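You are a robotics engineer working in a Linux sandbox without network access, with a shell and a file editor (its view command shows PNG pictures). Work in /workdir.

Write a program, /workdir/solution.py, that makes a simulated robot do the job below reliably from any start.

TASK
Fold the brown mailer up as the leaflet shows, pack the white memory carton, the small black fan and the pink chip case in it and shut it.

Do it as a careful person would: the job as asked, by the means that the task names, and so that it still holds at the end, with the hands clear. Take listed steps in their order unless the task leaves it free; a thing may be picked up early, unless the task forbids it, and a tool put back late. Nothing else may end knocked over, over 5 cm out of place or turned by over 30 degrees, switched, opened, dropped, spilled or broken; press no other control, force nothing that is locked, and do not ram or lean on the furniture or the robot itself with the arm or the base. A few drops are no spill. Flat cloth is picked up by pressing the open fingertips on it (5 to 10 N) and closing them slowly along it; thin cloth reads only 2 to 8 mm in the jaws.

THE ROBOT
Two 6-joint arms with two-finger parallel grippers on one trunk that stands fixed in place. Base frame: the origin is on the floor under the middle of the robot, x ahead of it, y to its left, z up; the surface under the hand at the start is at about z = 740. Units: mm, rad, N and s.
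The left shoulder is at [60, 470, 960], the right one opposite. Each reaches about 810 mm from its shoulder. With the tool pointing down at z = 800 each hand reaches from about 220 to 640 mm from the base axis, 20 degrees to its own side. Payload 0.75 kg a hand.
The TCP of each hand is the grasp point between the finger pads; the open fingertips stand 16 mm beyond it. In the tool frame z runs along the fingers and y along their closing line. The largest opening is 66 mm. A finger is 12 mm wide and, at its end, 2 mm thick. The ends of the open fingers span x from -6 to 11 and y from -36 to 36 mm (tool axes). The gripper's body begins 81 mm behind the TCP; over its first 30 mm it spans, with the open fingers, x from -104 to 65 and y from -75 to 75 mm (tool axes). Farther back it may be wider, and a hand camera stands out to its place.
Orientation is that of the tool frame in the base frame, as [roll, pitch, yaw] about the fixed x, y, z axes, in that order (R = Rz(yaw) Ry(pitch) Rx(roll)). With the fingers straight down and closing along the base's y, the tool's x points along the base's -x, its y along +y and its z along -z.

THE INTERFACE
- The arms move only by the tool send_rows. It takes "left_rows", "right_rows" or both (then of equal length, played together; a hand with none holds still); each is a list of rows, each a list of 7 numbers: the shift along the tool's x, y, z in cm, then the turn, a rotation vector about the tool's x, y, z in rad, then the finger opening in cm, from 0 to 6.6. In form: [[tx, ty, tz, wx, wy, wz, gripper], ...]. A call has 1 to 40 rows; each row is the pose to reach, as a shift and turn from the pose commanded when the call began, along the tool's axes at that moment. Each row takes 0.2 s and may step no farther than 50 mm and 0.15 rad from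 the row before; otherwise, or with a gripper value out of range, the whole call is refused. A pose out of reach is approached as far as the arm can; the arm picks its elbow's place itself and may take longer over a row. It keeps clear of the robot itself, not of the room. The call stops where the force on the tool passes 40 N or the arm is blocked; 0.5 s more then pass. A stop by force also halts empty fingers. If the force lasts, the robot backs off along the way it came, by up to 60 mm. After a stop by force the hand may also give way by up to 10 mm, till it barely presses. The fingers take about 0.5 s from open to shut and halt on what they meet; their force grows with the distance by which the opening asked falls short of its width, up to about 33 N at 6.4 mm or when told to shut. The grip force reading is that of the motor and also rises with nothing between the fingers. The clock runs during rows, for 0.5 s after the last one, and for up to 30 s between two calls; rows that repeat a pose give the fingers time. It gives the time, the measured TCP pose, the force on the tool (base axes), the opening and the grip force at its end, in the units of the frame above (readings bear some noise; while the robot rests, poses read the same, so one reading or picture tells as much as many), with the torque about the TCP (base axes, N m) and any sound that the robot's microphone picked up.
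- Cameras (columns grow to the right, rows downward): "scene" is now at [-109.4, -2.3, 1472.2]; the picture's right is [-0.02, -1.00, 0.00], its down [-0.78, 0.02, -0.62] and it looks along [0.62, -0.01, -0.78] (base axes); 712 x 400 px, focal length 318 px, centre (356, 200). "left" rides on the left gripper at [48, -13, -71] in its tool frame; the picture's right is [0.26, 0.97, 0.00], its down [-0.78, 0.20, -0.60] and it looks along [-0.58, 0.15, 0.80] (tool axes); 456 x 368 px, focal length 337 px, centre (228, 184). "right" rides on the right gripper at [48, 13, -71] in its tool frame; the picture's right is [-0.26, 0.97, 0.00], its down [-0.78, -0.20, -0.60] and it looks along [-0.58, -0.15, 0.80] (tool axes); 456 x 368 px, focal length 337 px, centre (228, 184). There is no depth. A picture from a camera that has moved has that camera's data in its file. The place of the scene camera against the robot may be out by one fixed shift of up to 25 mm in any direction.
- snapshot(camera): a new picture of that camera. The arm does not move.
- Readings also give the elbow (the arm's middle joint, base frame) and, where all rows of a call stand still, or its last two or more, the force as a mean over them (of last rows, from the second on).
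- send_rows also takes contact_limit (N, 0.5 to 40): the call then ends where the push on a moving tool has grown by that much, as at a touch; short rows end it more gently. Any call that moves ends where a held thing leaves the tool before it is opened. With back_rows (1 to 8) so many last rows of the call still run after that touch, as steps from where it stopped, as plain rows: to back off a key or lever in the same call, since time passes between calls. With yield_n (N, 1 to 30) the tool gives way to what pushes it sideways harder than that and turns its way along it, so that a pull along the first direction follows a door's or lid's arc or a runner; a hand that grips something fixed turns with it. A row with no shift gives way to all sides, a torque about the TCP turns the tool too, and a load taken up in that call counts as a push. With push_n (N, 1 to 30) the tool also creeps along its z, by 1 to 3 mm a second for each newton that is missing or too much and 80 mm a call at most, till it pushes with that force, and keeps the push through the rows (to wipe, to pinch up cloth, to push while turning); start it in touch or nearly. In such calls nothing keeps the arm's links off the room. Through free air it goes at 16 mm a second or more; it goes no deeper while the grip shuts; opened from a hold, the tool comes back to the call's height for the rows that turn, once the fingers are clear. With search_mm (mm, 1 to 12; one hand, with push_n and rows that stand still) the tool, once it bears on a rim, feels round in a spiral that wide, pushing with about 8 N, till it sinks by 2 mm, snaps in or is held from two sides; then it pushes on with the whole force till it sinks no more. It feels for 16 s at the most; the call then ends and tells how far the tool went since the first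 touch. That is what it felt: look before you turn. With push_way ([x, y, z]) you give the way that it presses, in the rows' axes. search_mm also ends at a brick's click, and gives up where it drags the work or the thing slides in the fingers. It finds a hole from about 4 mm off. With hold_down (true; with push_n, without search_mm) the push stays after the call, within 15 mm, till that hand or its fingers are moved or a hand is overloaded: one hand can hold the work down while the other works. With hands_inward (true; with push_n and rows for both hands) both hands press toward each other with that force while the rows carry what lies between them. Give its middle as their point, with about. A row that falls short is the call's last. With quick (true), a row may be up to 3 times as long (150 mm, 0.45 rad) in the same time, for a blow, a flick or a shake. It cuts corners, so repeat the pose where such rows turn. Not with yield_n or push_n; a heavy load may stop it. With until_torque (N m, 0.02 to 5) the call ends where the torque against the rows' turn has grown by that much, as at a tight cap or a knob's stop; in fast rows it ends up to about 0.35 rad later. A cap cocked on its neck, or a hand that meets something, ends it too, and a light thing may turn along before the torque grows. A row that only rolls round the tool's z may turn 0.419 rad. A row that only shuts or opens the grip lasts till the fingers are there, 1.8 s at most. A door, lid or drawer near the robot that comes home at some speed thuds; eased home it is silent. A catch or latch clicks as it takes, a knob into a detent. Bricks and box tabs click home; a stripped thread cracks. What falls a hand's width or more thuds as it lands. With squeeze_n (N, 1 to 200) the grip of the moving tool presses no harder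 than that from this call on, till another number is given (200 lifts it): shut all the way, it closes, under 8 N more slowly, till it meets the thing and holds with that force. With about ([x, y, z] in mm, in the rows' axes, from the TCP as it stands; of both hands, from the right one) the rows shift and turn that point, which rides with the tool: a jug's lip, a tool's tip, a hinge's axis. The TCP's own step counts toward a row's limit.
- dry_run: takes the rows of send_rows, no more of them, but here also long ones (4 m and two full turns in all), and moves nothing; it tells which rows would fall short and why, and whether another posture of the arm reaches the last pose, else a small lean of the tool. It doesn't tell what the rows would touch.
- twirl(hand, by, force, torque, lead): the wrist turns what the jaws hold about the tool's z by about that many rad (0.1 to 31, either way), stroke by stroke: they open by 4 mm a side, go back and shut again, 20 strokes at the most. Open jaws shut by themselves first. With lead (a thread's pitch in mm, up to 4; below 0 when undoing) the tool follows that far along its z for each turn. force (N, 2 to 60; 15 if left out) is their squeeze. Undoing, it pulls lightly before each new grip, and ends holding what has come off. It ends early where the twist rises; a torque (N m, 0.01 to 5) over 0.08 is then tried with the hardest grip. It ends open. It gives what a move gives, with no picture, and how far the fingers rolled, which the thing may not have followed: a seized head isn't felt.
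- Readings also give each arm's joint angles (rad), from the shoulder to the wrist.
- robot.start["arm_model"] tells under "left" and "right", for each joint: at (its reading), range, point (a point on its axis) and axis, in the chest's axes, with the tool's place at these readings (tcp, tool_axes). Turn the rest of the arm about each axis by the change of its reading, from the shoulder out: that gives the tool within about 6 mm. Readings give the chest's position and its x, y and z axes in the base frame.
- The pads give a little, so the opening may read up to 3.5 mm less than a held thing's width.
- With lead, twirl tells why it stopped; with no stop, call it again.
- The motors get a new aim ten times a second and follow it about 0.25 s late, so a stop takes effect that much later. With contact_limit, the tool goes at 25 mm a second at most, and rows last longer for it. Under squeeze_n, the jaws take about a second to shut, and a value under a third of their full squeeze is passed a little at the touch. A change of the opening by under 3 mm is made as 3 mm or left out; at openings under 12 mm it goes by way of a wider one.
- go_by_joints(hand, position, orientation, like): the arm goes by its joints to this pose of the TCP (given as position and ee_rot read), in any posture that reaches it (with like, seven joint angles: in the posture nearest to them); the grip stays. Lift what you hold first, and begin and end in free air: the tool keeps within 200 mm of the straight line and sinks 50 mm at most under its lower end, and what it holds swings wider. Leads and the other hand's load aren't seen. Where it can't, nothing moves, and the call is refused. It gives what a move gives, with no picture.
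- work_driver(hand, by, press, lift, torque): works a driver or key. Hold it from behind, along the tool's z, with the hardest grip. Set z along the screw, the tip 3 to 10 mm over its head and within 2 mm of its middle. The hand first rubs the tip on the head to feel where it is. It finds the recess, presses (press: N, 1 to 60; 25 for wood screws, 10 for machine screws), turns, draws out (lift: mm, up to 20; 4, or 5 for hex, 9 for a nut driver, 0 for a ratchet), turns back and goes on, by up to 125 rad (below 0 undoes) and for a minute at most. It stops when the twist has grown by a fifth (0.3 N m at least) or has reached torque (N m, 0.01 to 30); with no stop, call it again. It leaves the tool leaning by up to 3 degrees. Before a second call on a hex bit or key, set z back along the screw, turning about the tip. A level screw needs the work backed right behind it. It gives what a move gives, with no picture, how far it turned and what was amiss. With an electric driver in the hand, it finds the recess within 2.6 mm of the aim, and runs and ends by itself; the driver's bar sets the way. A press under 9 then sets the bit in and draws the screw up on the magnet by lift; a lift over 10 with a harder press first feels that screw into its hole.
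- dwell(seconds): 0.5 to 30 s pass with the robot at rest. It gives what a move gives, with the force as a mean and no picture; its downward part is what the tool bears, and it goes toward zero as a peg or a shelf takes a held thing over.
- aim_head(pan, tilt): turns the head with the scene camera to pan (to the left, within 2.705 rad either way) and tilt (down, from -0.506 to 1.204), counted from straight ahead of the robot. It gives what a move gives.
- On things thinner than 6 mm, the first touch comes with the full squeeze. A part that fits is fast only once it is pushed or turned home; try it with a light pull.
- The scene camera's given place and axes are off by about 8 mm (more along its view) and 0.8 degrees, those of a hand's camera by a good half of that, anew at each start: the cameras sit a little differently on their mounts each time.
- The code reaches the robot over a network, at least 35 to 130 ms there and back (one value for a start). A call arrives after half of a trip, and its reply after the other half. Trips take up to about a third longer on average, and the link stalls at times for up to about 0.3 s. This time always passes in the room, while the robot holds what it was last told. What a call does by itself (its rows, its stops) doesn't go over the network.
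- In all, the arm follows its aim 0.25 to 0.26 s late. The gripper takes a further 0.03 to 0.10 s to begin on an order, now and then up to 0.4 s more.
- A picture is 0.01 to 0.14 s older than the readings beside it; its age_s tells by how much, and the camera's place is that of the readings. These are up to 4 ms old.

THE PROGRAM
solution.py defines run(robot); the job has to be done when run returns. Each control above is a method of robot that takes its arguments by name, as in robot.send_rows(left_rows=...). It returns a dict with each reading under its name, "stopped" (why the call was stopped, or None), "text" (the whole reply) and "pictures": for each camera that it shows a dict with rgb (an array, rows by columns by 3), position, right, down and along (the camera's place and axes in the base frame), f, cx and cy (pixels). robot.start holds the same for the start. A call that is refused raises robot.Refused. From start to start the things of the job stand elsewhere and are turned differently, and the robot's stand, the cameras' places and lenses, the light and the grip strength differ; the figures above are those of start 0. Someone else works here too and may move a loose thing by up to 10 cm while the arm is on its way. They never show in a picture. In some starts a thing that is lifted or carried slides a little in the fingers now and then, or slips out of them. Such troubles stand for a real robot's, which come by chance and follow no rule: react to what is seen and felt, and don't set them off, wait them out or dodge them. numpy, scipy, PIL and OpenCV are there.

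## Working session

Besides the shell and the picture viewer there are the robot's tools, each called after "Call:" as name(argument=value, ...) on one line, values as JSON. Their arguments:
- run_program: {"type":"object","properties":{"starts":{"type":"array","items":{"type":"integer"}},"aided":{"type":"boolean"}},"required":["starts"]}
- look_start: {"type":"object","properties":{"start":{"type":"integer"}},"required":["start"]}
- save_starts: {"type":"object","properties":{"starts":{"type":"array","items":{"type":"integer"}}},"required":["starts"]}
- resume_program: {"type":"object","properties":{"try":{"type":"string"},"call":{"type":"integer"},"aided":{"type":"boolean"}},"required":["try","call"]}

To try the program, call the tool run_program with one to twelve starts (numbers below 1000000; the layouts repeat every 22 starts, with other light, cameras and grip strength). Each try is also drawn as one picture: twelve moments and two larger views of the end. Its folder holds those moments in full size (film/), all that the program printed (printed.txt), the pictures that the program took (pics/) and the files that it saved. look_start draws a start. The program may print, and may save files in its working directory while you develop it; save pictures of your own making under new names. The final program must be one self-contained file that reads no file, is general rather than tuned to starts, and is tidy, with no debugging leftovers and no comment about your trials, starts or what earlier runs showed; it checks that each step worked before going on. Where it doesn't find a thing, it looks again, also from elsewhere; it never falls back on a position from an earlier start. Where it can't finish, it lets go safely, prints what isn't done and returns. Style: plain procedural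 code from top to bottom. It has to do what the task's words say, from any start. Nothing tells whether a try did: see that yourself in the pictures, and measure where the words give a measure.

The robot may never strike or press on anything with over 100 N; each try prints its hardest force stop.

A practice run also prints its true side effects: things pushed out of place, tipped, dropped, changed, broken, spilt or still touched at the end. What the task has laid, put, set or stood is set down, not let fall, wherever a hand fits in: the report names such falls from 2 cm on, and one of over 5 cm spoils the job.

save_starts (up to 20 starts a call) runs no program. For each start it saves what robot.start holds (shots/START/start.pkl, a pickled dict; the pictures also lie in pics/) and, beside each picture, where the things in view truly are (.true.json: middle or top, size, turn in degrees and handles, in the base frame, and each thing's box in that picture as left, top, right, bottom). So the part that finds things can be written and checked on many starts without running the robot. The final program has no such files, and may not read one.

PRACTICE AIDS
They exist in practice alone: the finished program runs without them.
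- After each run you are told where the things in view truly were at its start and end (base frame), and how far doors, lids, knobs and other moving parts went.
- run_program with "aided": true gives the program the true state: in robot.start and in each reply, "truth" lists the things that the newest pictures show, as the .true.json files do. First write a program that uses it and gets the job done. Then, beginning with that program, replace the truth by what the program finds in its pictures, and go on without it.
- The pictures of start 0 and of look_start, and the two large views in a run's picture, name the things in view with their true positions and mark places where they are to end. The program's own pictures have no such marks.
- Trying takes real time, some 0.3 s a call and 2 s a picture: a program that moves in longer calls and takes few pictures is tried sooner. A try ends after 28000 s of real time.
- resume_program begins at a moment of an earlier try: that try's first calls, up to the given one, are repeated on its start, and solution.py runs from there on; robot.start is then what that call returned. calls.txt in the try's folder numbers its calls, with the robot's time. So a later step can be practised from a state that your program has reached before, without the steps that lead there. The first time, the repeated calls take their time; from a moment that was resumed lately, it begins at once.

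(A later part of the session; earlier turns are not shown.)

```bash
cd /workdir && cat src/e_fold.py
```

```text
# ---------------------------------------------------------------- handling the mailer

def on_box(R, p, point=TIP):
    """The tool pose that puts a point of the tool at p, with R and p given in the mailer's frame."""
    return NOW['box'] @ at(R, p, point)


def on_panel(panel, point, angles):
    return apply(folded(angles)[panel], point)


def on_lid(back, lid, r, v):
    return on_panel('lid', [121.9 + r, v, CARD / 2], dict(back=back, lid=lid))


def fingertip(side, width):
    return np.array([3., side * width / 2, 16])


def low_finger(R, width):
    return fingertip(-np.sign(R[2, 1]), width)


def press(hand, R, p, force, grip, point=TIP):
    p = np.asarray(p, float)
    swing(hand, on_box(R, p + 65 * Z, point), [on_box(R, p, point)], grip=grip, squeeze_n=200)
    place(hand, on_box(R, p + 9 * Z, point), tolerance=1.5)
    move(hand, on_box(R, p, point), step=6, push=-force * Z)
    ARM[hand]['way'] = np.zeros(6)
    move(hand, aimed(hand), push=-force * Z, rest=0)


def hold_down(hand, u, v, force, grip, least_tilt=30, bound_for=None):
    """Press on the flat card, leaning the hand as its reach asks, here and where the mailer is bound for."""
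    reach = max((apply(box, [u, v, 0])[:2] - ARM[hand]['points'][0][:2]
                 for box in (NOW['box'], bound_for) if box is not None), key=np.linalg.norm)
    azimuth = np.degrees(np.arctan2(reach[1], reach[0])) - heading(NOW['box'])
    tilt = np.clip((np.linalg.norm(reach) - 550) / 3.5, least_tilt, 45)
    press(hand, lean(azimuth, tilt, azimuth), [u, v, CARD + tilt / 9], force, grip)


def leave(hand, *shifts, **options):
    """Move a hand by shifts given in the mailer's frame, one after the other."""
    start = aimed(hand)
    move(hand, [pose(np.eye(3), NOW['box'][:3, :3] @ shift) @ start for shift in np.cumsum(shifts, 0)], **options)


def carry(hand, x, y, yaw, force=0, **leeway):
    """Slide the mailer by the part that a hand holds."""
    goal = spot(x, y, yaw, **leeway)
    move(hand, goal @ inverse(NOW['box']) @ aimed(hand), step=15, push=-force * Z)
    NOW['box'] = goal


def holds(hand, thinnest=1., thickest=5.):
    return thinnest < ARM[hand]['width'] < thickest


# ---------------------------------------------------------------- the front and back walls

def drag(goal, side, least_tilt):
    """Slide the mailer with a finger of each hand pressed on its flat side flaps."""
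    for attempt in attempts('the mailer does not slide into place', 6):
        rest = inverse(NOW['box']) @ goal
        if np.linalg.norm(rest[:2, 3]) < 8 + 2 * attempt and abs(heading(rest)) < 3.5 + attempt:
            return
        for hand in HANDS:
            v = side * SIDES[hand]
            ahead = side < 150 and apply(NOW['box'], [35, v, 0])[0] < max(300, NOW['edge'] + 25)
            hold_down(hand, 88 if ahead else 35, v, 10, 0, least_tilt, goal)
        stages = [NOW['box'] @ pose(turn(Z, heading(rest) * share), rest[:3, 3] * share) for share in (.25, .5, .75, 1)]
        paths = {hand: [at(aimed(hand)[:3, :3], apply(box @ inverse(NOW['box']) @ aimed(hand), TIP)) for box in stages]
                 for hand in HANDS}
        travel(paths, step=8, push={hand: 5 * unit((paths[hand][-1] - aimed(hand))[:3, 3] + Z) - 10 * Z for hand in HANDS})
        travel({hand: [raised(backed(tool(hand), 40), 30)] for hand in HANDS})
        NOW['box'] = goal
        look()


def crack_lid():
    """Close a fingertip on the edge of the left wing and lift it until the lid's crease gives."""
    R = lean(199, 4, 109)
    press('left', R, [225.5, 114.6, -3], 2, 66, low_finger(R, 66))
    unload('left')
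    set_grip('left', 42, rest=3, squeeze_n=10)
    arc = ((1, 86, 9), (4, 83, 13), (10, 82, 17), (18, 84, 21), (26, 84, 25), (34, 84, 25), (42, 85, 25), (50, 86, 25))
    move('left', [on_box(lean(199, tilt, 109), on_lid(0, lid, r, np.interp(lid, [15, 45], [107, 110])) - Z, low_finger(R, 32))
                  for lid, r, tilt in arc], grip=32, step=4, rest=0)
    lift('left', 35)
    look('right', lid=16, back=0)


def stand_lid_up():
    """Push the raised wing's edge up with one finger, slide along to the lid and pinch it."""
    contact = low_finger(lean(199, 22, 109), 50) - 16 * Z
    path = [on_box(lean(np.interp(a, [20, 80], [199, 180]), np.interp(a, [40, 90], [22, 0]), np.interp(a, [20, 80], [109, 90])),
                   on_lid(0, a, np.interp(a, [10, 30], [96, 94]), 113), contact)
            for a in np.linspace(np.clip(angle('lid'), 11, 80), 91, 17)]
    outside = pose(np.eye(3), NOW['box'][:3, :3] @ [16, 2, -1.5]) @ path[0]
    swing('left', raised(outside, 65), path, grip=50, squeeze_n=200)
    place('left', outside, tolerance=2)
    move('left', path, step=10, rest=0)
    R = lean(0, 0, 90)
    move('left', [on_box(R, on_lid(0, 91, 94, 48), contact), on_box(R, [122, 48, 96])], step=15)
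    set_grip('left', 0, rest=2)
    NOW['angles'].update(back=3, lid=86)


def pinch_standing_lid():
    grip = on_box(lean(180, 90 - angle('back') - angle('lid'), 90), on_lid(angle('back'), angle('lid'), 86, 48))
    swing('left', backed(grip, 115), [grip], grip=50, squeeze_n=200)
    place('left', grip, tolerance=3)
    set_grip('left', 0, rest=2)


def take_lid():
    for _ in attempts('the lid does not come up', 6):
        if angle('back') + angle('lid') > 65:
            pinch_standing_lid()
        else:
            drag(spot(max(285, NOW['edge'] + 20), 140, -3, (10, 5, 0, -5, -10), (0, -10, -20), left=[294, 135, 266]), 122, 0)
            hold_down('right', 62, -34, 15, 66, 41)
            if angle('lid') < 6:
                crack_lid()
            if angle('lid') >= 6:
                stand_lid_up()
            leave('right', [0, 0, 15], [-50, -80, 60])
        if holds('left'):
            return
        leave('left', [0, 0, 0], [0, 120, 20], grip=66)
        look(lid=angle('lid') / 2, back=angle('back'))


def crease_front():
    """With the front wall pressed flat, lift the base by the lid: that breaks the front crease."""
    def lifted(a):
        return on_box(lean(180, np.interp(a, [0, 60], [0, 8]), 90),
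                      [-59 + np.interp(a, [0, 60], [0, 12]), 48, 89] + 178 * turn(Y, -a)[:, 0])
    carry('left', max(396, NOW['edge'] + 130), 160, -15, turns=(0, -5, -10), right=[-97, -190, 145], left=[122, 48, 296])
    look('left', back=3, lid=86)
    hold_down('right', -80, -52, 14, 0)
    move('left', [lifted(a) for a in range(8, 65, 8)], step=12)
    wait(5)
    leave('right', [0, 0, 10], [-30, -40, 58])
    move('left', [lifted(a) for a in (48, 32, 16, 0)], step=15)
    look('left', front=32, back=3, lid=86)


def lid_grip(back):
    """The left hand's pose, pinching the lid, that holds the back wall at an angle."""
    upright = np.interp(back, [10, 60, 110, 130, 160], [90, 78, 78, 85, 105])
    lag = np.interp(back, [10, 80, 105, 130], [0, 11, 11, 6])
    return on_box(lean(180, 90 - upright + lag, 90), on_lid(back, upright - back, 86, 48))


def raise_back():
    carry('left', 368, 160, -8, turns=(0, -5, -10), right=[-37, -180, 145], left=[165, 48, 327])
    look('left', back=angle('back'), lid=angle('lid'))
    hold_down('right', -20, -45, 17, 66)
    forward_push = NOW['box'][:3, :3] @ [-3, 0, 0]
    move('left', [lid_grip(a) for a in (*range(5, 96, 15), 104) if a > angle('back') - 5], step=12, push=forward_push)
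    move('left', lid_grip(120), step=12, push=forward_push - 4 * Z)
    leave('right', [0, -5, 20], [-20, -70, 60], [-30, -50, 50])
    move('left', lid_grip(135), step=10, push=-6 * Z)
    look('left', back=125, lid=-40)


def overfold_back():
    """Card springs back by two fifths, so the wall goes far past upright and stays there a while."""
    move('left', [lid_grip(a) for a in (135, 145)], step=10, push=-6 * Z)
    for back in (152, 157, 161, 163, 163, 164, 164, 165, 165):
        move('left', lid_grip(back), step=10, push=-(back - 150.) * Z)
        wait(5)
        if tip('left')[2] < apply(lid_grip(156), TIP)[2]:
            break
    wait(6)
    move('left', [lid_grip(a) for a in (150, 135, 120)] + [on_box(lean(180, 12, 90), on_lid(100, -22, 86, 48))], step=15)
    set_grip('left', 66, rest=2)
    leave('left', [8, 30, 5], [0, 100, 5], [-60, 30, 10])
    look(back=90, lid=-24, left_back_ear=-35, right_back_ear=-35)


def front_grip(front, sideways=0, high=2):
    """The left hand's pose, pinching the front wall, that holds it at an angle."""
    return on_box(turn(Y, front - 90) @ lean(-90, sideways, -90),
                  on_panel('front', [-59 - 44, 55, CARD / 2], dict(front=front)) + high * Z)


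def take_front():
    """Pinch the front wall's raised edge and turn the wall upright; the hand then leans out of the way."""
    R = lean(0, 32, -90)

    def over(depth):
        edge = on_panel('front', [-122, 55, CARD / 2], NOW['angles'])
        return on_box(R, edge + (4 - .1 * depth) * turn(Y, -32)[:, 0] + depth * R[:, 2])
    for _ in attempts('the front wall does not stay in the fingers'):
        drag(spot(415, 140, -23, (0, -5, -10)), 200, 25)
        swing('left', over(-70), [over(19), front_grip(105), front_grip(90, 33)], grip=44, squeeze_n=200)
        place('left', [over(-15), over(19)], tolerance=2)
        set_grip('left', 0, rest=2)
        lift('left', 24, step=8)
        if holds('left', 1, 8):
            break
        lift('left', 50, grip=44)
        look(front=angle('front'))
    move('left', [front_grip(a) for a in (65, 80, 95, 105)], step=12)
    move('left', front_grip(90), step=15)
    move('left', [front_grip(90, sideways, 0) for sideways in (10, 20, 33)], step=15, push=-4 * Z)
    NOW['angles']['front'] = 88


def fold_walls():
    for _ in attempts('the front and back walls do not stay up', 5):
        if not holds('left'):
            take_lid()
        if angle('front') < 22:
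            crease_front()
        if angle('front') >= 22 and holds('left'):
            raise_back()
            if holds('left'):
                overfold_back()
        if angle('back') > 78 and not holds('left'):
            break
    take_front()


# ---------------------------------------------------------------- the ears and the side walls

def behind_ear(side, wall, ear, high, out, gap):
    """A point behind an ear that stands at an angle on its upright wall."""
    name = '%s %s ear' % (side, wall)
    return on_panel(name, [(59 + high) * (1 if wall == 'back' else -1), SIDES[side] * (95 + out), CARD / 2 - gap],
                    {wall: 88, name: ear})


def fold_front_ear(hand):
    R = lean(-85, 28, -115) if hand == 'left' else lean(110, 33, 185)

    def behind(ear, high=30, out=40, gap=10):
        return on_box(R, behind_ear(hand, 'front', ear, high, out, gap))
    swing(hand, behind(0, 90, 75, 22), [behind(0), behind(156)], grip=0, squeeze_n=200)
    place(hand, behind(0, gap=22), tolerance=3)
    move(hand, [behind(ear) for ear in (*range(0, 121, 20), 135, 150, 156)], step=12)
    wait(8)
    move(hand, [behind(ear, gap=12) for ear in (140, 120, 100, 80, 60)] + [behind(60, 60, 90, 15)], step=20)


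def fold_back_ear(hand):
    """The closed fingers go in under the wing, behind the ear, and sweep it round."""
    s = SIDES[hand]
    R = lean(-82 * s, 45, -150 * s)

    def behind(ear, gap=6):
        return on_box(lean(-s * np.interp(ear, [50, 150], [82, 72]), np.interp(ear, [50, 120], [45, 40]), -150 * s),
                      behind_ear(hand, 'back', ear, 20, 42, gap))

    def beside(u, v, z):
        return on_box(R, [u, s * v, z])
    way_in = [beside(118, 170, 36), beside(118, 122, 17)]
    sweep = [beside(95, 130, 17), beside(70, 137, 17)] + [behind(ear) for ear in (25, 50, 75, 100, 120, 135, 150, 156)]
    way_out = [behind(ear, 12) for ear in (140, 120, 100, 80)] + [beside(20, 190, 50), beside(10, 210, 100)]
    swing(hand, beside(60, 215, 70), way_in + sweep + way_out, grip=0)
    place(hand, way_in, tolerance=3)
    move(hand, sweep, step=12)
    wait(8)
    move(hand, way_out, step=20)


def raise_side(hand, holder, pivot):
    """The holder tips the mailer, a finger goes under the side flap, and lifts it against the ears."""
    s, held = SIDES[hand], aimed(holder)
    R = lean(-112 * s, 40, -22 * s)
    finger = low_finger(R, 66)

    def under(outer, out):
        return on_box(R, on_panel(hand + ' outer', [25, s * (98.25 + out), 0], {hand + ' outer': outer}), finger)

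    def beside(v, z):
        return on_box(R, [25, s * v, z], finger)
    swing(hand, beside(265, 80), [under(0, 112), under(97, 100)], grip=66)
    tipping = turn(X, s * np.degrees(64 / (229 + pivot)))
    axis = np.array([0, -s * pivot, 0])
    move(holder, NOW['box'] @ pose(tipping, axis - tipping @ axis) @ inverse(NOW['box']) @ held, step=10)
    place(hand, [beside(245, 36), beside(232, 24), beside(210, 15)], tolerance=3)
    move(holder, held, step=10, push=-10 * Z)
    move(hand, [under(a, np.interp(a, [7, 40, 90], [113, 110, 100])) for a in (14, 20, 28, 36, 48, 60, 75, 90, 97)], step=12)
    wait(3)
    move(hand, [under(a, 105) for a in (75, 55, 35)] + [under(35, 150), beside(280, 140)], step=20)


def right_back_wall(hand):
    """Pull the back wall upright by its ear, which would else stand in the way of the rolled flap."""
    R, v = lean(0, 20, 180), 95 * SIDES[hand]
    swing(hand, on_box(R, [-5, v, 140]), [on_box(R, [18, v, 20])], grip=40, squeeze_n=200)
    place(hand, [on_box(R, [12, v, 76]), on_box(R, [28, v, 32])], tolerance=2, tries=2)
    set_grip(hand, 0, rest=3)
    set_grip(hand, 0, squeeze_n=6)
    move(hand, on_box(R, [19, v, 22]), step=4, push=-4 * Z, rest=3)
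    set_grip(hand, 40, rest=2, squeeze_n=200)
    move(hand, on_box(R, [-5, v, 140]))


def roll_side(hand):
    """One finger rolls the flap over the ears, both squeeze it, and a push down clicks its tabs home."""
    s, R = SIDES[hand], lean(0, 0, 180)

    def inner_finger(v, z, width=66):
        return on_box(R, [0, s * v, z], fingertip(-s * np.sign(R[1, 1]), width))
    swing(hand, inner_finger(230, 120), [inner_finger(62, 28)], grip=66, squeeze_n=200)
    place(hand, inner_finger(215, 68), tolerance=3)
    move(hand, [inner_finger(*p) for p in ((180, 75), (150, 92), (120, 102), (100, 104), (80, 101), (62, 92), (54, 76), (52, 56))], step=12)
    for v, z, width in ((54, 50, 54), (58, 36, 46), (64, 24, 38), (72, 18, 30)):
        move(hand, inner_finger(v, z, width), grip=width, step=10, rest=2)
    move(hand, on_box(R, [0, s * 94, 23]), grip=0, step=3)
    heard = NOW['reply']['text']
    set_grip(hand, 0, rest=3)
    heard += NOW['reply']['text']
    for z in (17, 12):
        if 'click' not in heard:
            move(hand, on_box(R, [0, s * 94, z]), rest=3, step=4, push=-5 * Z, squeeze_n=6)
            heard += NOW['reply']['text']
    move(hand, on_box(R, [0, s * 94, 23]), rest=3, squeeze_n=200)
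    return 'click' in heard and holds(hand, 5, 12)


def fold_ears(hand, holder):
    folds = {hand + ' front ear': fold_front_ear, hand + ' back ear': fold_back_ear}
    for _ in attempts('the %s ears do not stay in' % hand):
        for name, fold in folds.items():
            if angle(name) < 68:
                fold(hand)
        look(holder, **dict.fromkeys(folds, 88))
        if min(map(angle, folds)) >= 68:
            return


def raise_flap(hand, holder, pivot):
    for _ in attempts('the %s flap does not come up' % hand):
        raise_side(hand, holder, pivot)
        look(holder, **{hand + ' outer': 46})
        if angle(hand + ' outer') > 30:
            return


def lock_wall(hand, holder):
    def creases(outer, top, inner):
        return {hand + ' outer': outer, hand + ' top': top, hand + ' inner': inner,
                hand + ' front ear': 90, hand + ' back ear': 90}
    for _ in attempts('the %s wall does not lock' % hand):
        if roll_side(hand):
            NOW['angles'].update(creases(90, 82, 98))
            return
        set_grip(hand, 50, rest=2)
        lift(hand, 100)
        look(holder, **creases(55, 45, 50))


def fold_sides():
    carry('left', 402, 130, -22, 8, turns=(0, -3), right=[4, -167, 198])
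    look('left', front=88)
    fold_ears('right', 'left')
    raise_flap('right', 'left', 229)
    carry('left', 355, 92, 0, 5, right=[-3, -81, 266])
    look('left')
    right_back_wall('right')
    lock_wall('right', 'left')
    set_grip('left', 24, rest=2)
    move('left', backed(aimed('left'), 75))
    carry('right', 365, 105, -5, 5)
    look('right', front=87, back=88, lid=-12)
    fold_ears('left', 'right')
    raise_flap('left', 'right', 99)
    lock_wall('left', 'right')
```

```bash
cd /workdir && cat src/f_pack.py src/g_shut.py
```

```text
# ---------------------------------------------------------------- packing

ITEMS = {
    'memory carton': dict(size=(92, 40, 17), colour=(205, 203, 195), label=(47, 31), print=(95, 115, 165), place=-38),
    'fan': dict(size=(50, 50, 16), colour=(48, 48, 48), label=(15, 15), print=(200, 195, 180), place=34),
    'chip case': dict(size=(61, 41, 16), colour=(205, 126, 146), label=(43, 24), print=(165, 155, 143), place=-4)}
ON_BOARD, ON_TABLE, IN_MAILER = (8, (105, 133, 152)), (0, (175, 175, 172)), (CARD, (120, 92, 66))
HUES = np.array([[.3, .3, .3], [3, -3, 0], [.8, .8, -1.6]]).T
HAND_BODY = np.array([(x, y, z) for x, half in ((-104, 28), (-34, 75), (24, 75), (63, 28))
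                      for y in (-half, half) for z in (-78, -135)])


def match_top(view, item, ground, near, reach, yaws, pitch):
    """The score (1 at best), place and turn at which an item's top, with a little ground round it, fits a picture best."""
    half = int(np.hypot(*item['size'][:2]) / 2 / pitch) + 3
    corner = np.asarray(near[:2]) - reach - half * pitch
    chart = from_above(view, view['rgb'] @ HUES, corner, [int(2 * reach / pitch) + 2 * half + 1] * 2, pitch,
                       TABLE + ground[0] + item['size'][2], cv2.BORDER_REPLICATE)
    grid, found = np.dstack(np.mgrid[-half:half + 1, -half:half + 1][::-1]) * pitch, []
    for yaw in yaws:
        def within(size, margin=0):
            beyond = (abs(grid @ turn(Z, yaw)[:2, :2]) - np.divide(size[:2], 2)).max(2, keepdims=True)
            return np.clip((margin - beyond) / pitch + .5, 0, 1)
        top, label = within(item['size']), within(item['label'])
        template = ((1 - top) * ground[1] + (top - label) * item['colour'] + label * item['print']) @ HUES
        weight = np.float32(within(item['size'], 6) > .5)
        template = np.float32(weight * (template - (weight * template).sum((0, 1)) / weight.sum()))
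        sums = [cv2.matchTemplate(layer, weight, cv2.TM_CCORR) for layer in (*cv2.split(chart), (chart ** 2).sum(2))]
        spread = sums[3] - sum(total ** 2 for total in sums[:3]) / weight.sum() + 600 * weight.sum()
        scores = cv2.matchTemplate(chart, template, cv2.TM_CCORR) / np.sqrt(spread * (template ** 2).sum())
        _, score, _, cell = cv2.minMaxLoc(scores)
        found.append((score, *(corner + (np.array(cell) + half) * pitch), yaw))
    return max(found)


def match_item(view, name, near, reach, grounds=(ON_BOARD, ON_TABLE)):
    """An item's pose (at its bottom) within reach of a point, on the ground that fits best, and its score."""
    found = []
    for ground in grounds:
        _, x, y, yaw = match_top(view, ITEMS[name], ground, near, reach, range(0, 180, 10), 3.)
        found.append((*match_top(view, ITEMS[name], ground, (x, y), 5, yaw + np.arange(-7.5, 8, 1.5), .8), ground[0]))
    score, x, y, yaw, height = max(found)
    return pose(turn(Z, yaw), [x, y, TABLE + height]), score


def sightings(name):
    """Where an item seems to lie, and how surely: to the scene camera, then to the right hand's from several places."""
    for _ in attempts('the %s is not to be found' % name, 2):
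        stand_back()
        yield match_item(picture('scene'), name, [450, -250], 290)
        for y in (-330, -130, 30):
            swing('right', facing('right', [300, y, 1070], [430, y, TABLE]), grip=66, rest=2)
            yield match_item(picture('right'), name, [430, y], 200)


def way_into_box(name, grip):
    """The right hand's poses from beside the mailer to an item's place in it."""
    place = ITEMS[name]['place']
    return [NOW['box'] @ pose(turn(Z, yaw), p) @ grip
            for yaw, p in ((-32, [-50, -200, 84]), (0, [3, place, 84]), (0, [3, place, CARD]))]


def choose_grip(name, item):
    """Of the ways to take an item across its width, the one that the arm follows best: the item's turn and the grip."""
    def strain(path):
        body = apply(path[-1], HAND_BODY)
        crowding = np.minimum(PLATE[0] - body[:, 0], PLATE[1] + 15 - body[:, 2]).max()
        return posture_for('right', path)[1] + max(0, crowding) / 2
    length, width, _ = ITEMS[name]['size']
    choices = []
    for tilt in (8, 13, 18, 23):
        grip = at(lean(0, tilt, 180), [0, 0, 6 + tilt / 12])
        setting_down = strain(way_into_box(name, grip))
        for turned in range(0, 360, 90 if length == width else 180):
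            taking = item @ pose(turn(Z, turned), np.zeros(3)) @ grip
            detour = abs(heading(inverse(NOW['box']) @ item @ pose(turn(Z, turned), np.zeros(3))))
            choices.append((setting_down + strain([raised(taking, 80), taking]) + tilt / 20 + detour / 200, turned, grip))
    return min(choices, key=lambda choice: choice[0])[1:]


def close_in(name, item):
    """Bring the hand's camera over an item, following it if it is moved; gives its pose and the grip, or None."""
    period = 90 if name == 'fan' else 180
    for _ in range(4):
        turned, grip = choose_grip(name, item)
        item = item @ pose(turn(Z, turned), np.zeros(3))
        hover = item @ grip @ pose(np.eye(3), [14, 0, -60])
        swing('right', raised(hover, 25), [item @ grip], grip=66, squeeze_n=200)
        place('right', hover, tolerance=3, rest=2)
        seen, score = match_item(picture('right'), name, item[:3, 3], 130)
        if score < .52:
            break
        twist = (heading(seen) - heading(item) + period / 2) % period - period / 2
        moved = np.linalg.norm((seen - item)[:2, 3])
        item = pose(turn(Z, heading(item) + twist), seen[:3, 3])
        if moved < 20 and abs(twist) < 20:
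            return item, grip
        lift_clear('right')
    lift_clear('right')


def pick(name):
    """Shut the right hand on an item; gives the grip."""
    for item, score in sightings(name):
        found = close_in(name, item) if score > .42 else None
        if found:
            item, grip = found
            place('right', raised(item @ grip, 22), tolerance=1.5, grip=min(66, ITEMS[name]['size'][1] + 20))
            place('right', item @ grip, tolerance=1.5, tries=2, step=10)
            set_grip('right', 0, rest=3)
            NOW['taken from'] = item @ grip
            return grip


def lift_clear(hand):
    low = TABLE + 110 - tip(hand)[2]
    if low > 0:
        lift(hand, low)


def make_room():
    """Open the fingers between the carton and the fan, to leave a gap for the chip case."""
    R = lean(0, 18, 180)
    place('right', [on_box(R, [6, -4, 80]), on_box(R, [6, -4, 30])], grip=0, tolerance=1.5)
    place('right', on_box(R, [6, -4, 10]), tolerance=1.5, tries=2, step=10)
    unload('right')
    for width in (20, 32, 42):
        set_grip('right', width, rest=2)
    set_grip('right', 24, rest=2)
    lift('right', 80, step=15)


def set_down(goal):
    place('right', raised(goal, 24), tolerance=1.5, step=15)
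    move('right', goal, step=6, push=-2 * Z)
    unload('right')
    set_grip('right', min(66, ARM['right']['width'] + 6), rest=3)
    lift('right', 18, step=4, rest=0)
    lift('right', 67, step=15)


def lies_inside(name, grip):
    """Whether the right hand's camera sees an item in the mailer."""
    over = NOW['box'] @ pose(np.eye(3), [8, 0, 95]) @ grip
    swing('right', way_into_box(name, grip)[0], [over], grip=66)
    move('right', over, rest=2)
    item, score = match_item(picture('right'), name, NOW['box'][:3, 3], 70, [IN_MAILER])
    return score > .5 and (abs(apply(inverse(NOW['box']), item[:3, 3])[:2]) < [45, 80]).all()


def pack(name):
    def held():
        return holds('right', ITEMS[name]['size'][1] - 6, ITEMS[name]['size'][1] + 4)
    for _ in attempts('the %s does not stay in the fingers' % name, 5):
        grip, near_mailer = pick(name), False
        if held():
            lift('right', 70, step=15)
        if held():
            swing('right', way_into_box(name, grip)[0], way_into_box(name, grip)[1:])
        if held() and not in_place():
            look('right')
        if held():
            near_mailer = True
            move('right', way_into_box(name, grip)[1], step=20)
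        if held():
            set_down(way_into_box(name, grip)[2])
            return
        set_grip('right', 66, rest=2)
        lift_clear('right')
        if near_mailer and lies_inside(name, grip):
            return


def let_go_of_wall(hand):
    set_grip(hand, 30, rest=2)
    leave(hand, [0, 0, 85], [-20, 80 * SIDES[hand], 40])


def take_wall(hand):
    R, v = lean(0, 0, 180), 94 * SIDES[hand]
    for _ in attempts('the %s wall does not stay in the fingers' % hand):
        swing(hand, on_box(R, [-10, v * 1.6, 130]), [on_box(R, [0, v, 40])], grip=34, squeeze_n=200)
        place(hand, [on_box(R, [0, v, 100]), on_box(R, [0, v, 75])], tolerance=2)
        move(hand, on_box(R, [0, v, 38]), step=12)
        set_grip(hand, 0, rest=3)
        if holds(hand, 5, 12):
            return
        let_go_of_wall(hand)
        look()


def pack_all():
    let_go_of_wall('right')
    park('right')
    carry('left', 360, 80, 44, 3, right=[-78, 36, 206])
    let_go_of_wall('left')
    look(front=87, back=88, lid=-12)
    pack('memory carton')
    pack('fan')
    make_room()
    pack('chip case')
    look()

# ---------------------------------------------------------------- the wings, the tuck and the lid

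def tuck_grip(lid, tuck, v, yaw, sideways=0, depth=22):
    """The pose of a hand that pinches the tuck, leaning sideways toward the side that it is not on."""
    point = on_panel('tuck', [236.1 + depth, v, CARD / 2], dict(back=88, lid=lid, tuck=tuck))
    return on_box(turn(Y, 2 - lid - tuck) @ lean(yaw, sideways, yaw), point)


def take_tuck(hand):
    """Pinch the tuck with the hand leaning aside, and hold the lid upright by it."""
    def holding(lid):
        return tuck_grip(lid, 0, 45 * SIDES[hand], -90 * SIDES[hand], 45, 25)
    for _ in attempts('the tuck does not stay in the fingers'):
        grip = holding(angle('back') + angle('lid') - 88)
        swing(hand, backed(grip, 75), [holding(0)], grip=66, squeeze_n=200)
        place(hand, grip, tolerance=3)
        set_grip(hand, 0, rest=3)
        if holds(hand):
            move(hand, holding(0), step=10, push=-5 * Z)
            return
        let_go_of_tuck(hand)


def let_go_of_tuck(hand):
    set_grip(hand, 66, rest=2)
    move(hand, backed(aimed(hand), 80))
    look(lid=-10)


def fold_wing(hand, holder):
    """Sweep a wing far round with closed fingers, while the other hand holds the lid."""
    s, name = SIDES[hand], hand + ' wing'
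    R = lean(-80 * s, 70, -80 * s)

    def behind(wing, out=36, gap=6):
        return on_box(R, on_panel(name, [190, s * (87.3 + out), CARD / 2 - gap], {'back': 88, name: wing}))
    for attempt in attempts('the %s wing does not stay in' % hand):
        start, end = min(angle(name), 0) - 5, 157 + 4 * attempt
        swing(hand, behind(start, 110, 25), [behind(-20), behind(end)], grip=0, squeeze_n=200)
        place(hand, behind(start, gap=18), tolerance=3)
        move(hand, [behind(wing) for wing in (*range(0, 141, 20), 150, end)], step=12)
        wait(10)
        move(hand, [behind(wing, gap=10) for wing in (140, 120, 100, 80, 60)] + [behind(50, 110, 15)], step=20)
        look(holder, lid=0, **{name: 90})
        if angle(name) > 83 - 4 * attempt:
            return


def hold_wall():
    """Press the right hand's open fingertips on the top of the right wall."""
    beside, over, on = (on_box(lean(85, 55, 85), p, [8, 0, 16]) for p in ([0, -135, 100], [0, -94, 72], [0, -94, 64]))
    swing('right', beside, [on], grip=56)
    place('right', over, tolerance=1.5)
    move('right', on, step=6, push=-7 * Z)


def fold_tuck():
    """Pinch the tuck, fold it over, and bring the lid forward with it."""
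    def path(*stages):
        return [tuck_grip(lid, tuck, 30, -90) for lid, tuck in stages]
    for _ in attempts('the tuck does not stay in the fingers'):
        set_grip('left', 50, rest=2)
        place('left', path((-5, 0)), tolerance=3, step=20)
        set_grip('left', 0, rest=3)
        if holds('left'):
            break
        let_go_of_tuck('left')
        take_tuck('left')
    move('left', path((0, 0)), step=10)
    carry('left', 408, 100, 0)
    look('left', lid=0)
    hold_wall()
    move('left', path((0, 0), (-3, 15), (-5, 30), (-8, 50), (-12, 70), (-16, 90), (-20, 108)), step=12, push=-2 * Z)
    move('left', path((-10, 98), (5, 83), (20, 68), (34, 54)), step=12, push=-2 * Z)
    set_grip('left', 40, rest=3)
    move('left', backed(aimed('left'), 45))
    lift('left', 75)
    look('right', lid=6, tuck=54, back=90)


def shut_lid():
    """The front fingertip steers the tuck in behind the front wall; the rear one presses the lid home."""
    def on_tuck(lid, tuck, tilt, high=0):
        point = on_panel('tuck', [236.1 + 30, 35, 0], dict(back=90, lid=lid, tuck=tuck))
        return on_box(turn(Y, -tilt) @ lean(0, 0, -90), point + high * Z, fingertip(-1, 56))

    def on_top(lid, tilt, width):
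        point = on_panel('lid', [121.9 + 62, 35, 0], dict(back=90, lid=lid))
        return on_box(turn(Y, -tilt) @ lean(0, 0, -90), point, fingertip(1, width + 2))
    lid, tuck = angle('back') + angle('lid') - 90, angle('tuck')
    path = [on_tuck(*stage) for stage in ((lid, tuck, 0), (lid + 10, tuck + 16, 0), (28, 90, 0), (40, 108, 0),
                                          (50, 115, 5), (60, 115, 10), (68, 115, 15))]
    swing('left', on_tuck(lid, tuck, 10, 42), path, grip=54)
    place('left', on_tuck(lid, tuck, 0, 10), tolerance=2)
    move('left', path, step=8)
    move('left', on_top(69, 12, 54), step=8)
    move('left', on_top(70, 0, 66), grip=66, step=8)
    move('left', [on_top(lid, 0, 66) for lid in (78, 85, 91)], step=5, push=-4 * Z, rest=3)
    lift('left', 70)
    leave('right', [0, -6, 16], [0, -100, 50])
    look(lid=90, tuck=92, back=90)


def press_lid():
    """Press the lid down near its front edge until it lies level."""
    for attempt in attempts('the lid does not shut'):
        if angle('back') + angle('lid') > 175:
            return
        top = on_panel('lid', [215, 0, 0], NOW['angles'])
        R = lean(-55, 20, -55)
        swing('left', on_box(R, top + 65 * Z), [on_box(R, [top[0], 0, 64])], grip=50, squeeze_n=200)
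        move('left', [on_box(R, top + 8 * Z), on_box(R, [top[0], 0, 64])], step=8, push=-(8 + 5 * attempt) * Z, rest=4)
        lift('left', 70)
        look(lid=90, back=90)


def shut():
    take_wall('left')
    carry('left', 360, 85, -5, 3)
    let_go_of_wall('left')
    look()
    take_tuck('right')
    fold_wing('left', 'right')
    let_go_of_tuck('right')
    take_tuck('left')
    fold_wing('right', 'left')
    fold_tuck()
    shut_lid()
    press_lid()


# ---------------------------------------------------------------- the job

def let_go():
    """Put back an item that is still held, open both hands and draw them clear."""
    if ARM['right']['grip'] == 0 and holds('right', 30, 56) and 'taken from' in NOW:
        lift_clear('right')
        swing('right', raised(NOW['taken from'], 80))
        set_down(NOW['taken from'])
    for hand in HANDS:
        set_grip(hand, min(66, ARM[hand]['width'] + 24), rest=3, squeeze_n=200)
        move(hand, backed(tool(hand), 70))
        lift_clear(hand)


def survey():
    calibrate()
    NOW['edge'] = near_edge(picture('scene'))
    look()


def run(robot):
    connect(robot, robot.start)
    steps = [(survey, 'finding the mailer'), (fold_walls, 'folding the front and back walls'),
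             (fold_sides, 'folding the side walls'), (pack_all, 'packing'), (shut, 'shutting the lid')]
    for done, (step, _) in enumerate(steps):
        try:
            step()
        except (GiveUp, robot.Refused) as trouble:
            print('Stopped: %s. Not done: %s.' % (trouble, ', '.join(name for _, name in steps[done:])))
            with suppress(GiveUp, robot.Refused):
                let_go()
            return
    print('The mailer is folded, packed and shut.')
```

```bash
cd /workdir && for s in 5 15 17 3; do echo "=== $s"; grep -n "fold_tuck\|hold_wall\|shut_lid\|press_lid\|GIVEUP\|END\|STOP" runs/071_start$s/out.txt | cut -d: -f2- | cut -c1-175 | tail -32; done
```

```text
=== 5
283 STOP roll_side:10 stopped in row 3 (left hand): the held thing left the tool; the commanded pose is now the  []
460 fold_tuck:5 l 65,45,202 g49.8/0 F3,-1,0 lid=-10 box-2,-1,0,t0
461 fold_tuck:6e1.2 l 77,30,198 g49.8/0 F-11,9,-3  box-2,-1,0,t0
462 fold_tuck:7 l 78,29,198 g1.8/33 F-8,7,0  
463 fold_tuck:12 l 67,29,200 g1.8/33 F12,-9,4 lid=-4 box-2,-1,0,t0
464 fold_tuck:13 l 114,54,199 g1.8/33 F-13,8,-3  box43,20,3,t0
467 LOOK 32 fold_tuck:14 t936 (400,100,-1) was box-9,-1,-1,t0 lid=-5 | err   True 1s
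468 hold_wall:3 r 2,-135,111 g56.0/0 F1,1,3  
473 hold_wall:4e1.6 r 1,-90,77 g56.0/0 F-1,-2,2  
474 hold_wall:5 r -0,-90,71 g56.1/0 F-0,0,10  
475 fold_tuck:16 l 80,28,172 g1.8/33 F-4,6,7 bw=90 lid=-21 tk=106 
476 fold_tuck:17 l -23,28,163 g1.8/33 F1,-3,5 lid=30 tk=55 
477 fold_tuck:18 l -23,30,159 g39.9/0 F0,-2,3 lid=22 
478 fold_tuck:19 l -66,32,165 g39.8/0 F2,-5,-6 lid=7 
479 fold_tuck:20 l -67,32,239 g39.8/0 F-0,-1,-6  
482 LOOK 33 fold_tuck:21 t965 (400,99,-0) was  lid=8 tk=52 bw=89 | err   True 1s
483 shut_lid:12 l 45,38,230 g53.8/0 F-8,8,-3  
488 shut_lid:13e3.0 l 48,35,201 g53.8/0 F9,-6,0  
489 shut_lid:14 l -10,32,103 g54.6/4 F6,-3,10 lid=45 tk=119 
490 STOP shut_lid:15 stopped in row 3 (left hand): the held thing left the tool; the commanded pose is now the  []
490 shut_lid:15 l -10,32,103 g54.5/4 F2,-2,4 Ri=96 Rt=84 
491 shut_lid:16 l -20,31,108 g65.9/2 F-0,5,11 tk=102 box-3,-1,0,t0
492 shut_lid:17 l -16,29,102 g65.9/2 F6,4,33 tk=109 box-3,-1,0,t0
493 shut_lid:18 l -35,33,140 g65.5/0 F1,-1,-4 lid=32 tk=84 box-16,3,7,t0
494 shut_lid:19 r 1,-193,154 g56.0/0 F6,5,-4  box-13,3,8,t0
500 LOOK 34 shut_lid:20 t998 (400,99,-0) was box-17,17,5,t0 lid=90 tk=92 bw=90 | err box-17,17,5,t0 lid+83 tk+25 False 1s
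505 LOOK 35 shut_lid:20 t1003 (383,115,5) was box-17,17,5,t0 fw=90 bw=78 lid=134 tk=92 Lf=107 Lb=112 Lw=97 Lo=88 Lt=80 Li=98 Rf=118 Rb=90 Rw=100 Ro=89 Rt=81 Ri=98 | err  Rf+28
505 END t 1003.1 Ri=95 Rt=84 Ro=90 Rb=90 Rf=90 fw=90 bw=91 Rw=91 Lo=90 lid=7 Lf=90 Lt=81 Li=98 Lb=90 Lw=92 tk=67
=== 15
284 STOP roll_side:10 stopped in row 4 (left hand): the held thing left the tool; the commanded pose is now the  []
459 fold_tuck:5 l 67,45,202 g49.6/0 F4,-1,1 lid=-9 
460 fold_tuck:6e0.9 l 78,31,199 g49.6/0 F-11,9,-2  
461 fold_tuck:7 l 78,31,199 g1.7/33 F-11,9,0  
462 fold_tuck:12 l 66,31,200 g1.7/33 F11,-9,4 lid=-4 
463 fold_tuck:13 l 112,53,199 g1.7/33 F-12,6,-2 lid=-8 box40,18,4,t0
466 LOOK 32 fold_tuck:14 t926 (399,100,-0) was box-10,-1,0,t0 lid=-8 | err  tk-6 True 1s
467 hold_wall:3 r 2,-133,112 g56.0/0 F2,0,2  
471 hold_wall:4e1.4 r 1,-91,77 g56.0/0 F-5,-6,2  
472 hold_wall:5 r 1,-91,71 g56.0/1 F-4,-3,11  
473 fold_tuck:16 l 81,29,172 g1.7/34 F-5,6,6 bw=89 lid=-22 tk=108 
474 fold_tuck:17 l -21,29,164 g1.7/33 F-1,-1,8 lid=30 tk=57 
475 fold_tuck:18 l -21,29,164 g39.9/0 F1,1,1 lid=20 
476 fold_tuck:19 l -65,30,167 g39.7/0 F2,-6,-5 lid=7 
477 fold_tuck:20 l -66,30,240 g39.7/0 F-0,0,-5  
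480 LOOK 33 fold_tuck:21 t954 (400,97,0) was  lid=7 tk=52 bw=90 | err box-1,2,-1,t0  True 1s
481 shut_lid:12 l 46,37,230 g53.8/0 F-8,8,-3  box-1,2,-1,t0
486 shut_lid:13e2.5 l 47,35,201 g53.8/0 F7,-6,0  box-1,2,-1,t0
487 shut_lid:14 l -12,32,103 g54.7/4 F5,-4,11 lid=45 tk=119 Rw=95 box-1,2,-1,t0
488 shut_lid:15 l -13,32,103 g55.7/6 F-3,9,18  box-1,2,-1,t0
489 shut_lid:16 l -30,33,91 g65.9/1 F-4,4,3 Rt=86 Ri=94 lid=64 tk=84 Rw=104 box-2,2,-1,t0
490 shut_lid:17 l -35,33,76 g65.4/0 F-2,2,20 lid=79 tk=65 Rw=137 box-2,2,-1,t0
491 shut_lid:18 l -39,35,132 g65.5/0 F1,0,-5 lid=43 Rw=96 box-2,2,-1,t0
492 shut_lid:19 r -1,-193,136 g56.0/0 F6,4,-4 Rw=92 box-2,1,-1,t0
497 LOOK 34 shut_lid:20 t983 (400,97,-0) was box-2,2,-1,t0 lid=35 tk=63 bw=92 | err box-1,2,0,t0 Rt-5 Ri+6 True 1s
498 press_lid:7 l 1,2,195 g49.6/0 F-6,6,0  box-1,2,0,t0
499 press_lid:8 l 0,1,69 g49.4/0 F-5,6,29 fw=91 lid=87 tk=35 box42,-1,3,t0
500 press_lid:9 l -1,3,122 g49.8/0 F-0,-0,-4 lid=55 tk=53 box41,0,3,t0
504 LOOK 35 press_lid:10 t997 (400,97,-0) was box41,0,3,t0 lid=90 bw=90 | err box41,0,3,t0 Rt-5 Ri+6 lid+44 tk+8 False 1s
509 LOOK 36 press_lid:10 t1001 (400,97,-0) was box41,0,3,t0 fw=89 bw=90 lid=90 tk=63 Lf=90 Lb=90 Lw=93 Lo=89 Lt=82 Li=98 Rf=90 Rb=90 Rw=89 Ro=90 Rt=82 Ri=98 | err box41,0,3,t0
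509 GIVEUP the mailer does not look as it should ['shut', 'press_lid', 'look', 'attempts']
513 END t 1009.6 fw=91 bw=91 Ro=90 Rf=90 Rt=87 Rb=90 Lo=90 Lb=90 Li=98 Lt=81 Lw=92 Ri=92 lid=46 tk=55 Rw=92 Lf=90
=== 17
537 fold_tuck:16 l 81,29,173 g1.9/32 F-3,4,7 Ri=97 bw=89 lid=-20 tk=106 box-1,-3,-1,t0
538 fold_tuck:17 l -23,28,162 g1.9/32 F-2,1,7 lid=32 tk=54 box-1,-3,-1,t0
539 fold_tuck:18 l -23,29,161 g39.9/0 F1,-2,2 lid=23 box-1,-3,-1,t0
540 fold_tuck:19 l -66,29,167 g39.9/0 F2,-6,-6 lid=7 box-1,-3,-1,t0
541 fold_tuck:20 l -66,30,239 g39.9/0 F-1,1,-4  box-1,-3,-1,t0
544 LOOK 37 fold_tuck:21 t1051 (401,98,-1) was box-1,-3,-1,t0 lid=7 tk=52 bw=90 | err box-2,-1,-1,t0  True 1s
545 shut_lid:12 l 45,37,230 g54.0/0 F-9,9,-4  box-2,-1,-1,t0
549 shut_lid:13e1.7 l 48,34,203 g54.0/0 F12,-10,1  box-2,0,-1,t0
550 shut_lid:14 l -19,31,92 g54.8/3 F3,-4,4 Rw=99 lid=58 tk=113 box-2,0,-1,t0
551 STOP shut_lid:15 stopped in row 3 (left hand): the held thing left the tool; the commanded pose is now the  []
551 shut_lid:15 l -23,31,88 g52.3/4 F-1,-2,3 Rw=102 lid=63 box-2,0,-1,t0
552 shut_lid:16 l -30,30,98 g65.9/0 F-5,4,1 lid=59 tk=82 box-2,0,0,t0
553 shut_lid:17 l -36,30,78 g65.5/0 F-2,1,13 Rw=128 lid=78 tk=63 box-2,0,0,t0
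554 shut_lid:18 l -37,32,141 g65.9/0 F0,0,-4 Rw=95 lid=40 box-3,0,0,t0
555 shut_lid:19 r 3,-190,156 g56.1/0 F6,4,-3  box-3,0,0,t0
561 LOOK 38 shut_lid:20 t1080 (400,99,-1) was box-3,1,-1,t0 lid=33 tk=61 bw=91 | err box-2,0,-1,t0  True 1s
562 press_lid:7 l 4,3,195 g50.0/0 F-8,6,-1  box-2,0,-1,t0
563 press_lid:8 l 3,0,70 g49.6/0 F-8,7,30 fw=91 lid=88 tk=30 box41,-4,2,t0
564 press_lid:9 l 4,3,122 g50.0/0 F-0,-0,-5 lid=57 tk=51 box40,-3,2,t0
568 LOOK 39 press_lid:10 t1094 (400,99,-1) was box41,-3,1,t0 lid=90 bw=90 | err box41,-3,1,t0 lid+44 tk+8 False 1s
573 LOOK 40 press_lid:10 t1098 (442,99,1) was box41,-3,1,t0 fw=92 bw=82 lid=61 tk=33 Lf=85 Lb=88 Lw=92 Lo=102 Lt=66 Li=98 Rf=96 Rb=90 Rw=93 Ro=86 Rt=75 Ri=98 | err box-1,-4,-1
574 press_lid:7 l -8,3,174 g50.0/0 F-7,6,-1  box-1,-4,-1,t0
575 press_lid:8 l -10,3,69 g49.8/0 F-6,6,33 lid=89 tk=12 box27,-9,0,t0
576 press_lid:9 l -11,4,122 g50.0/0 F0,-0,-4 lid=60 tk=36 box27,-9,0,t0
581 LOOK 41 press_lid:10 t1115 (472,96,2) was box27,-8,0,t0 lid=50 bw=91 | err box-2,-4,0,t0 Rt-7 Rf+6 Lt-15 Lo+13 Lf-5 True 1s
582 press_lid:7 l -18,3,178 g50.0/0 F-7,6,-1  box-2,-4,0,t0
583 STOP press_lid:8 stopped in row 21 (left hand): the force on the tool passed its limit at 46 N (the reading []
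583 press_lid:8 l -22,5,70 g50.0/0 F-1,-2,3 lid=88 tk=23 box19,-11,0,t0
584 press_lid:9 l -22,8,136 g50.0/0 F-0,-0,-5 lid=54 tk=32 box18,-11,0,t0
590 LOOK 42 press_lid:10 t1130 (492,90,2) was box18,-11,0,t0 lid=51 bw=92 | err box-2,-5,-1,t0 Rt-7 Rf+6 Lt-15 Lo+13 Lf-5 True 1s
590 GIVEUP the lid does not shut ['shut', 'press_lid', 'attempts']
594 END t 1137.1 Ro=90 Rb=90 Rt=82 Ri=97 bw=91 Rf=90 Rw=94 fw=91 lid=52 Lb=90 Li=98 Lt=81 Lo=90 Lw=89 tk=32 Lf=90
=== 3
548 fold_tuck:5 l 63,44,200 g50.4/0 F1,0,1 lid=-6 
550 fold_tuck:6e1.6 l 77,30,198 g50.4/0 F4,-3,-1  
551 fold_tuck:7 l 77,29,198 g1.9/23 F8,-7,0  
552 fold_tuck:12 l 66,30,200 g1.9/23 F11,-10,4 lid=-4 
553 fold_tuck:13 l 112,52,199 g1.9/23 F-13,8,-3 lid=-9 tk=5 box38,18,4,t0
556 LOOK 38 fold_tuck:14 t1098 (397,102,0) was box-11,1,0,t0 lid=-9 | err  tk-7 True 1s
557 hold_wall:3 r -2,-136,92 g55.5/0 F0,1,2  
562 hold_wall:4e1.7 r -1,-90,76 g55.5/0 F1,2,-5  box4,2,-1,t0
563 hold_wall:5 r 4,-90,71 g55.5/0 F-5,-6,14  box4,2,-1,t0
564 fold_tuck:16 l 81,31,174 g1.9/23 F-2,4,9 bw=90 Ri=97 lid=-19 tk=106 box4,2,-1,t0
565 fold_tuck:17 l -20,32,161 g1.9/23 F0,-2,5 lid=33 tk=53 box4,2,-1,t0
566 fold_tuck:18 l -21,33,160 g40.2/0 F1,-1,4 lid=24 box4,2,-1,t0
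567 fold_tuck:19 l -67,31,165 g40.0/0 F2,-5,-6 lid=7 box4,2,-1,t0
568 fold_tuck:20 l -67,30,239 g40.0/0 F0,-1,-5  box4,2,-1,t0
571 LOOK 39 fold_tuck:21 t1127 (399,104,-1) was box4,2,-1,t0 lid=7 tk=51 bw=90 | err   True 1s
572 shut_lid:12 l 48,37,229 g54.1/0 F-8,8,-3  
577 shut_lid:13e1.6 l 48,35,203 g54.1/0 F5,-4,-2  
578 shut_lid:14 l -23,34,84 g54.7/1 F1,-6,0 lid=69 Rw=98 tk=108 
579 shut_lid:15 l -26,34,83 g54.2/1 F-4,5,2 tk=102 
580 shut_lid:16 l -31,36,88 g65.9/0 F-4,6,2  
581 shut_lid:17 l -34,35,73 g65.3/0 F0,4,20 lid=83 Rw=107 tk=96 
582 shut_lid:18 l -41,35,133 g65.9/0 F1,-0,-5  
583 shut_lid:19 r 1,-197,132 g55.5/0 F5,5,-5  
588 LOOK 40 shut_lid:20 t1158 (400,106,-1) was  lid=83 tk=104 bw=90 | err  Rw-19 tk+8 True 1s
589 press_lid:7 l -35,3,133 g49.9/0 F-4,6,0  
590 press_lid:8 l -34,0,74 g49.6/0 F-7,6,30 lid=86 Rw=115 tk=93 box9,-8,1,t0
591 press_lid:9 l -38,4,123 g49.9/0 F-1,1,-5 Rw=119 box7,-5,1,t0
595 LOOK 41 press_lid:10 t1171 (406,101,0) was box7,-5,1,t0 lid=86 bw=90 | err  Rw-30 tk+11 True 1s
595 END t 1170.7 fw=89 Ro=90 Rf=90 bw=90 Rt=83 Lf=90 Lo=90 Rb=90 Ri=97 Lb=90 Lt=82 Li=98 Lw=90 lid=86 Rw=119 tk=93
```

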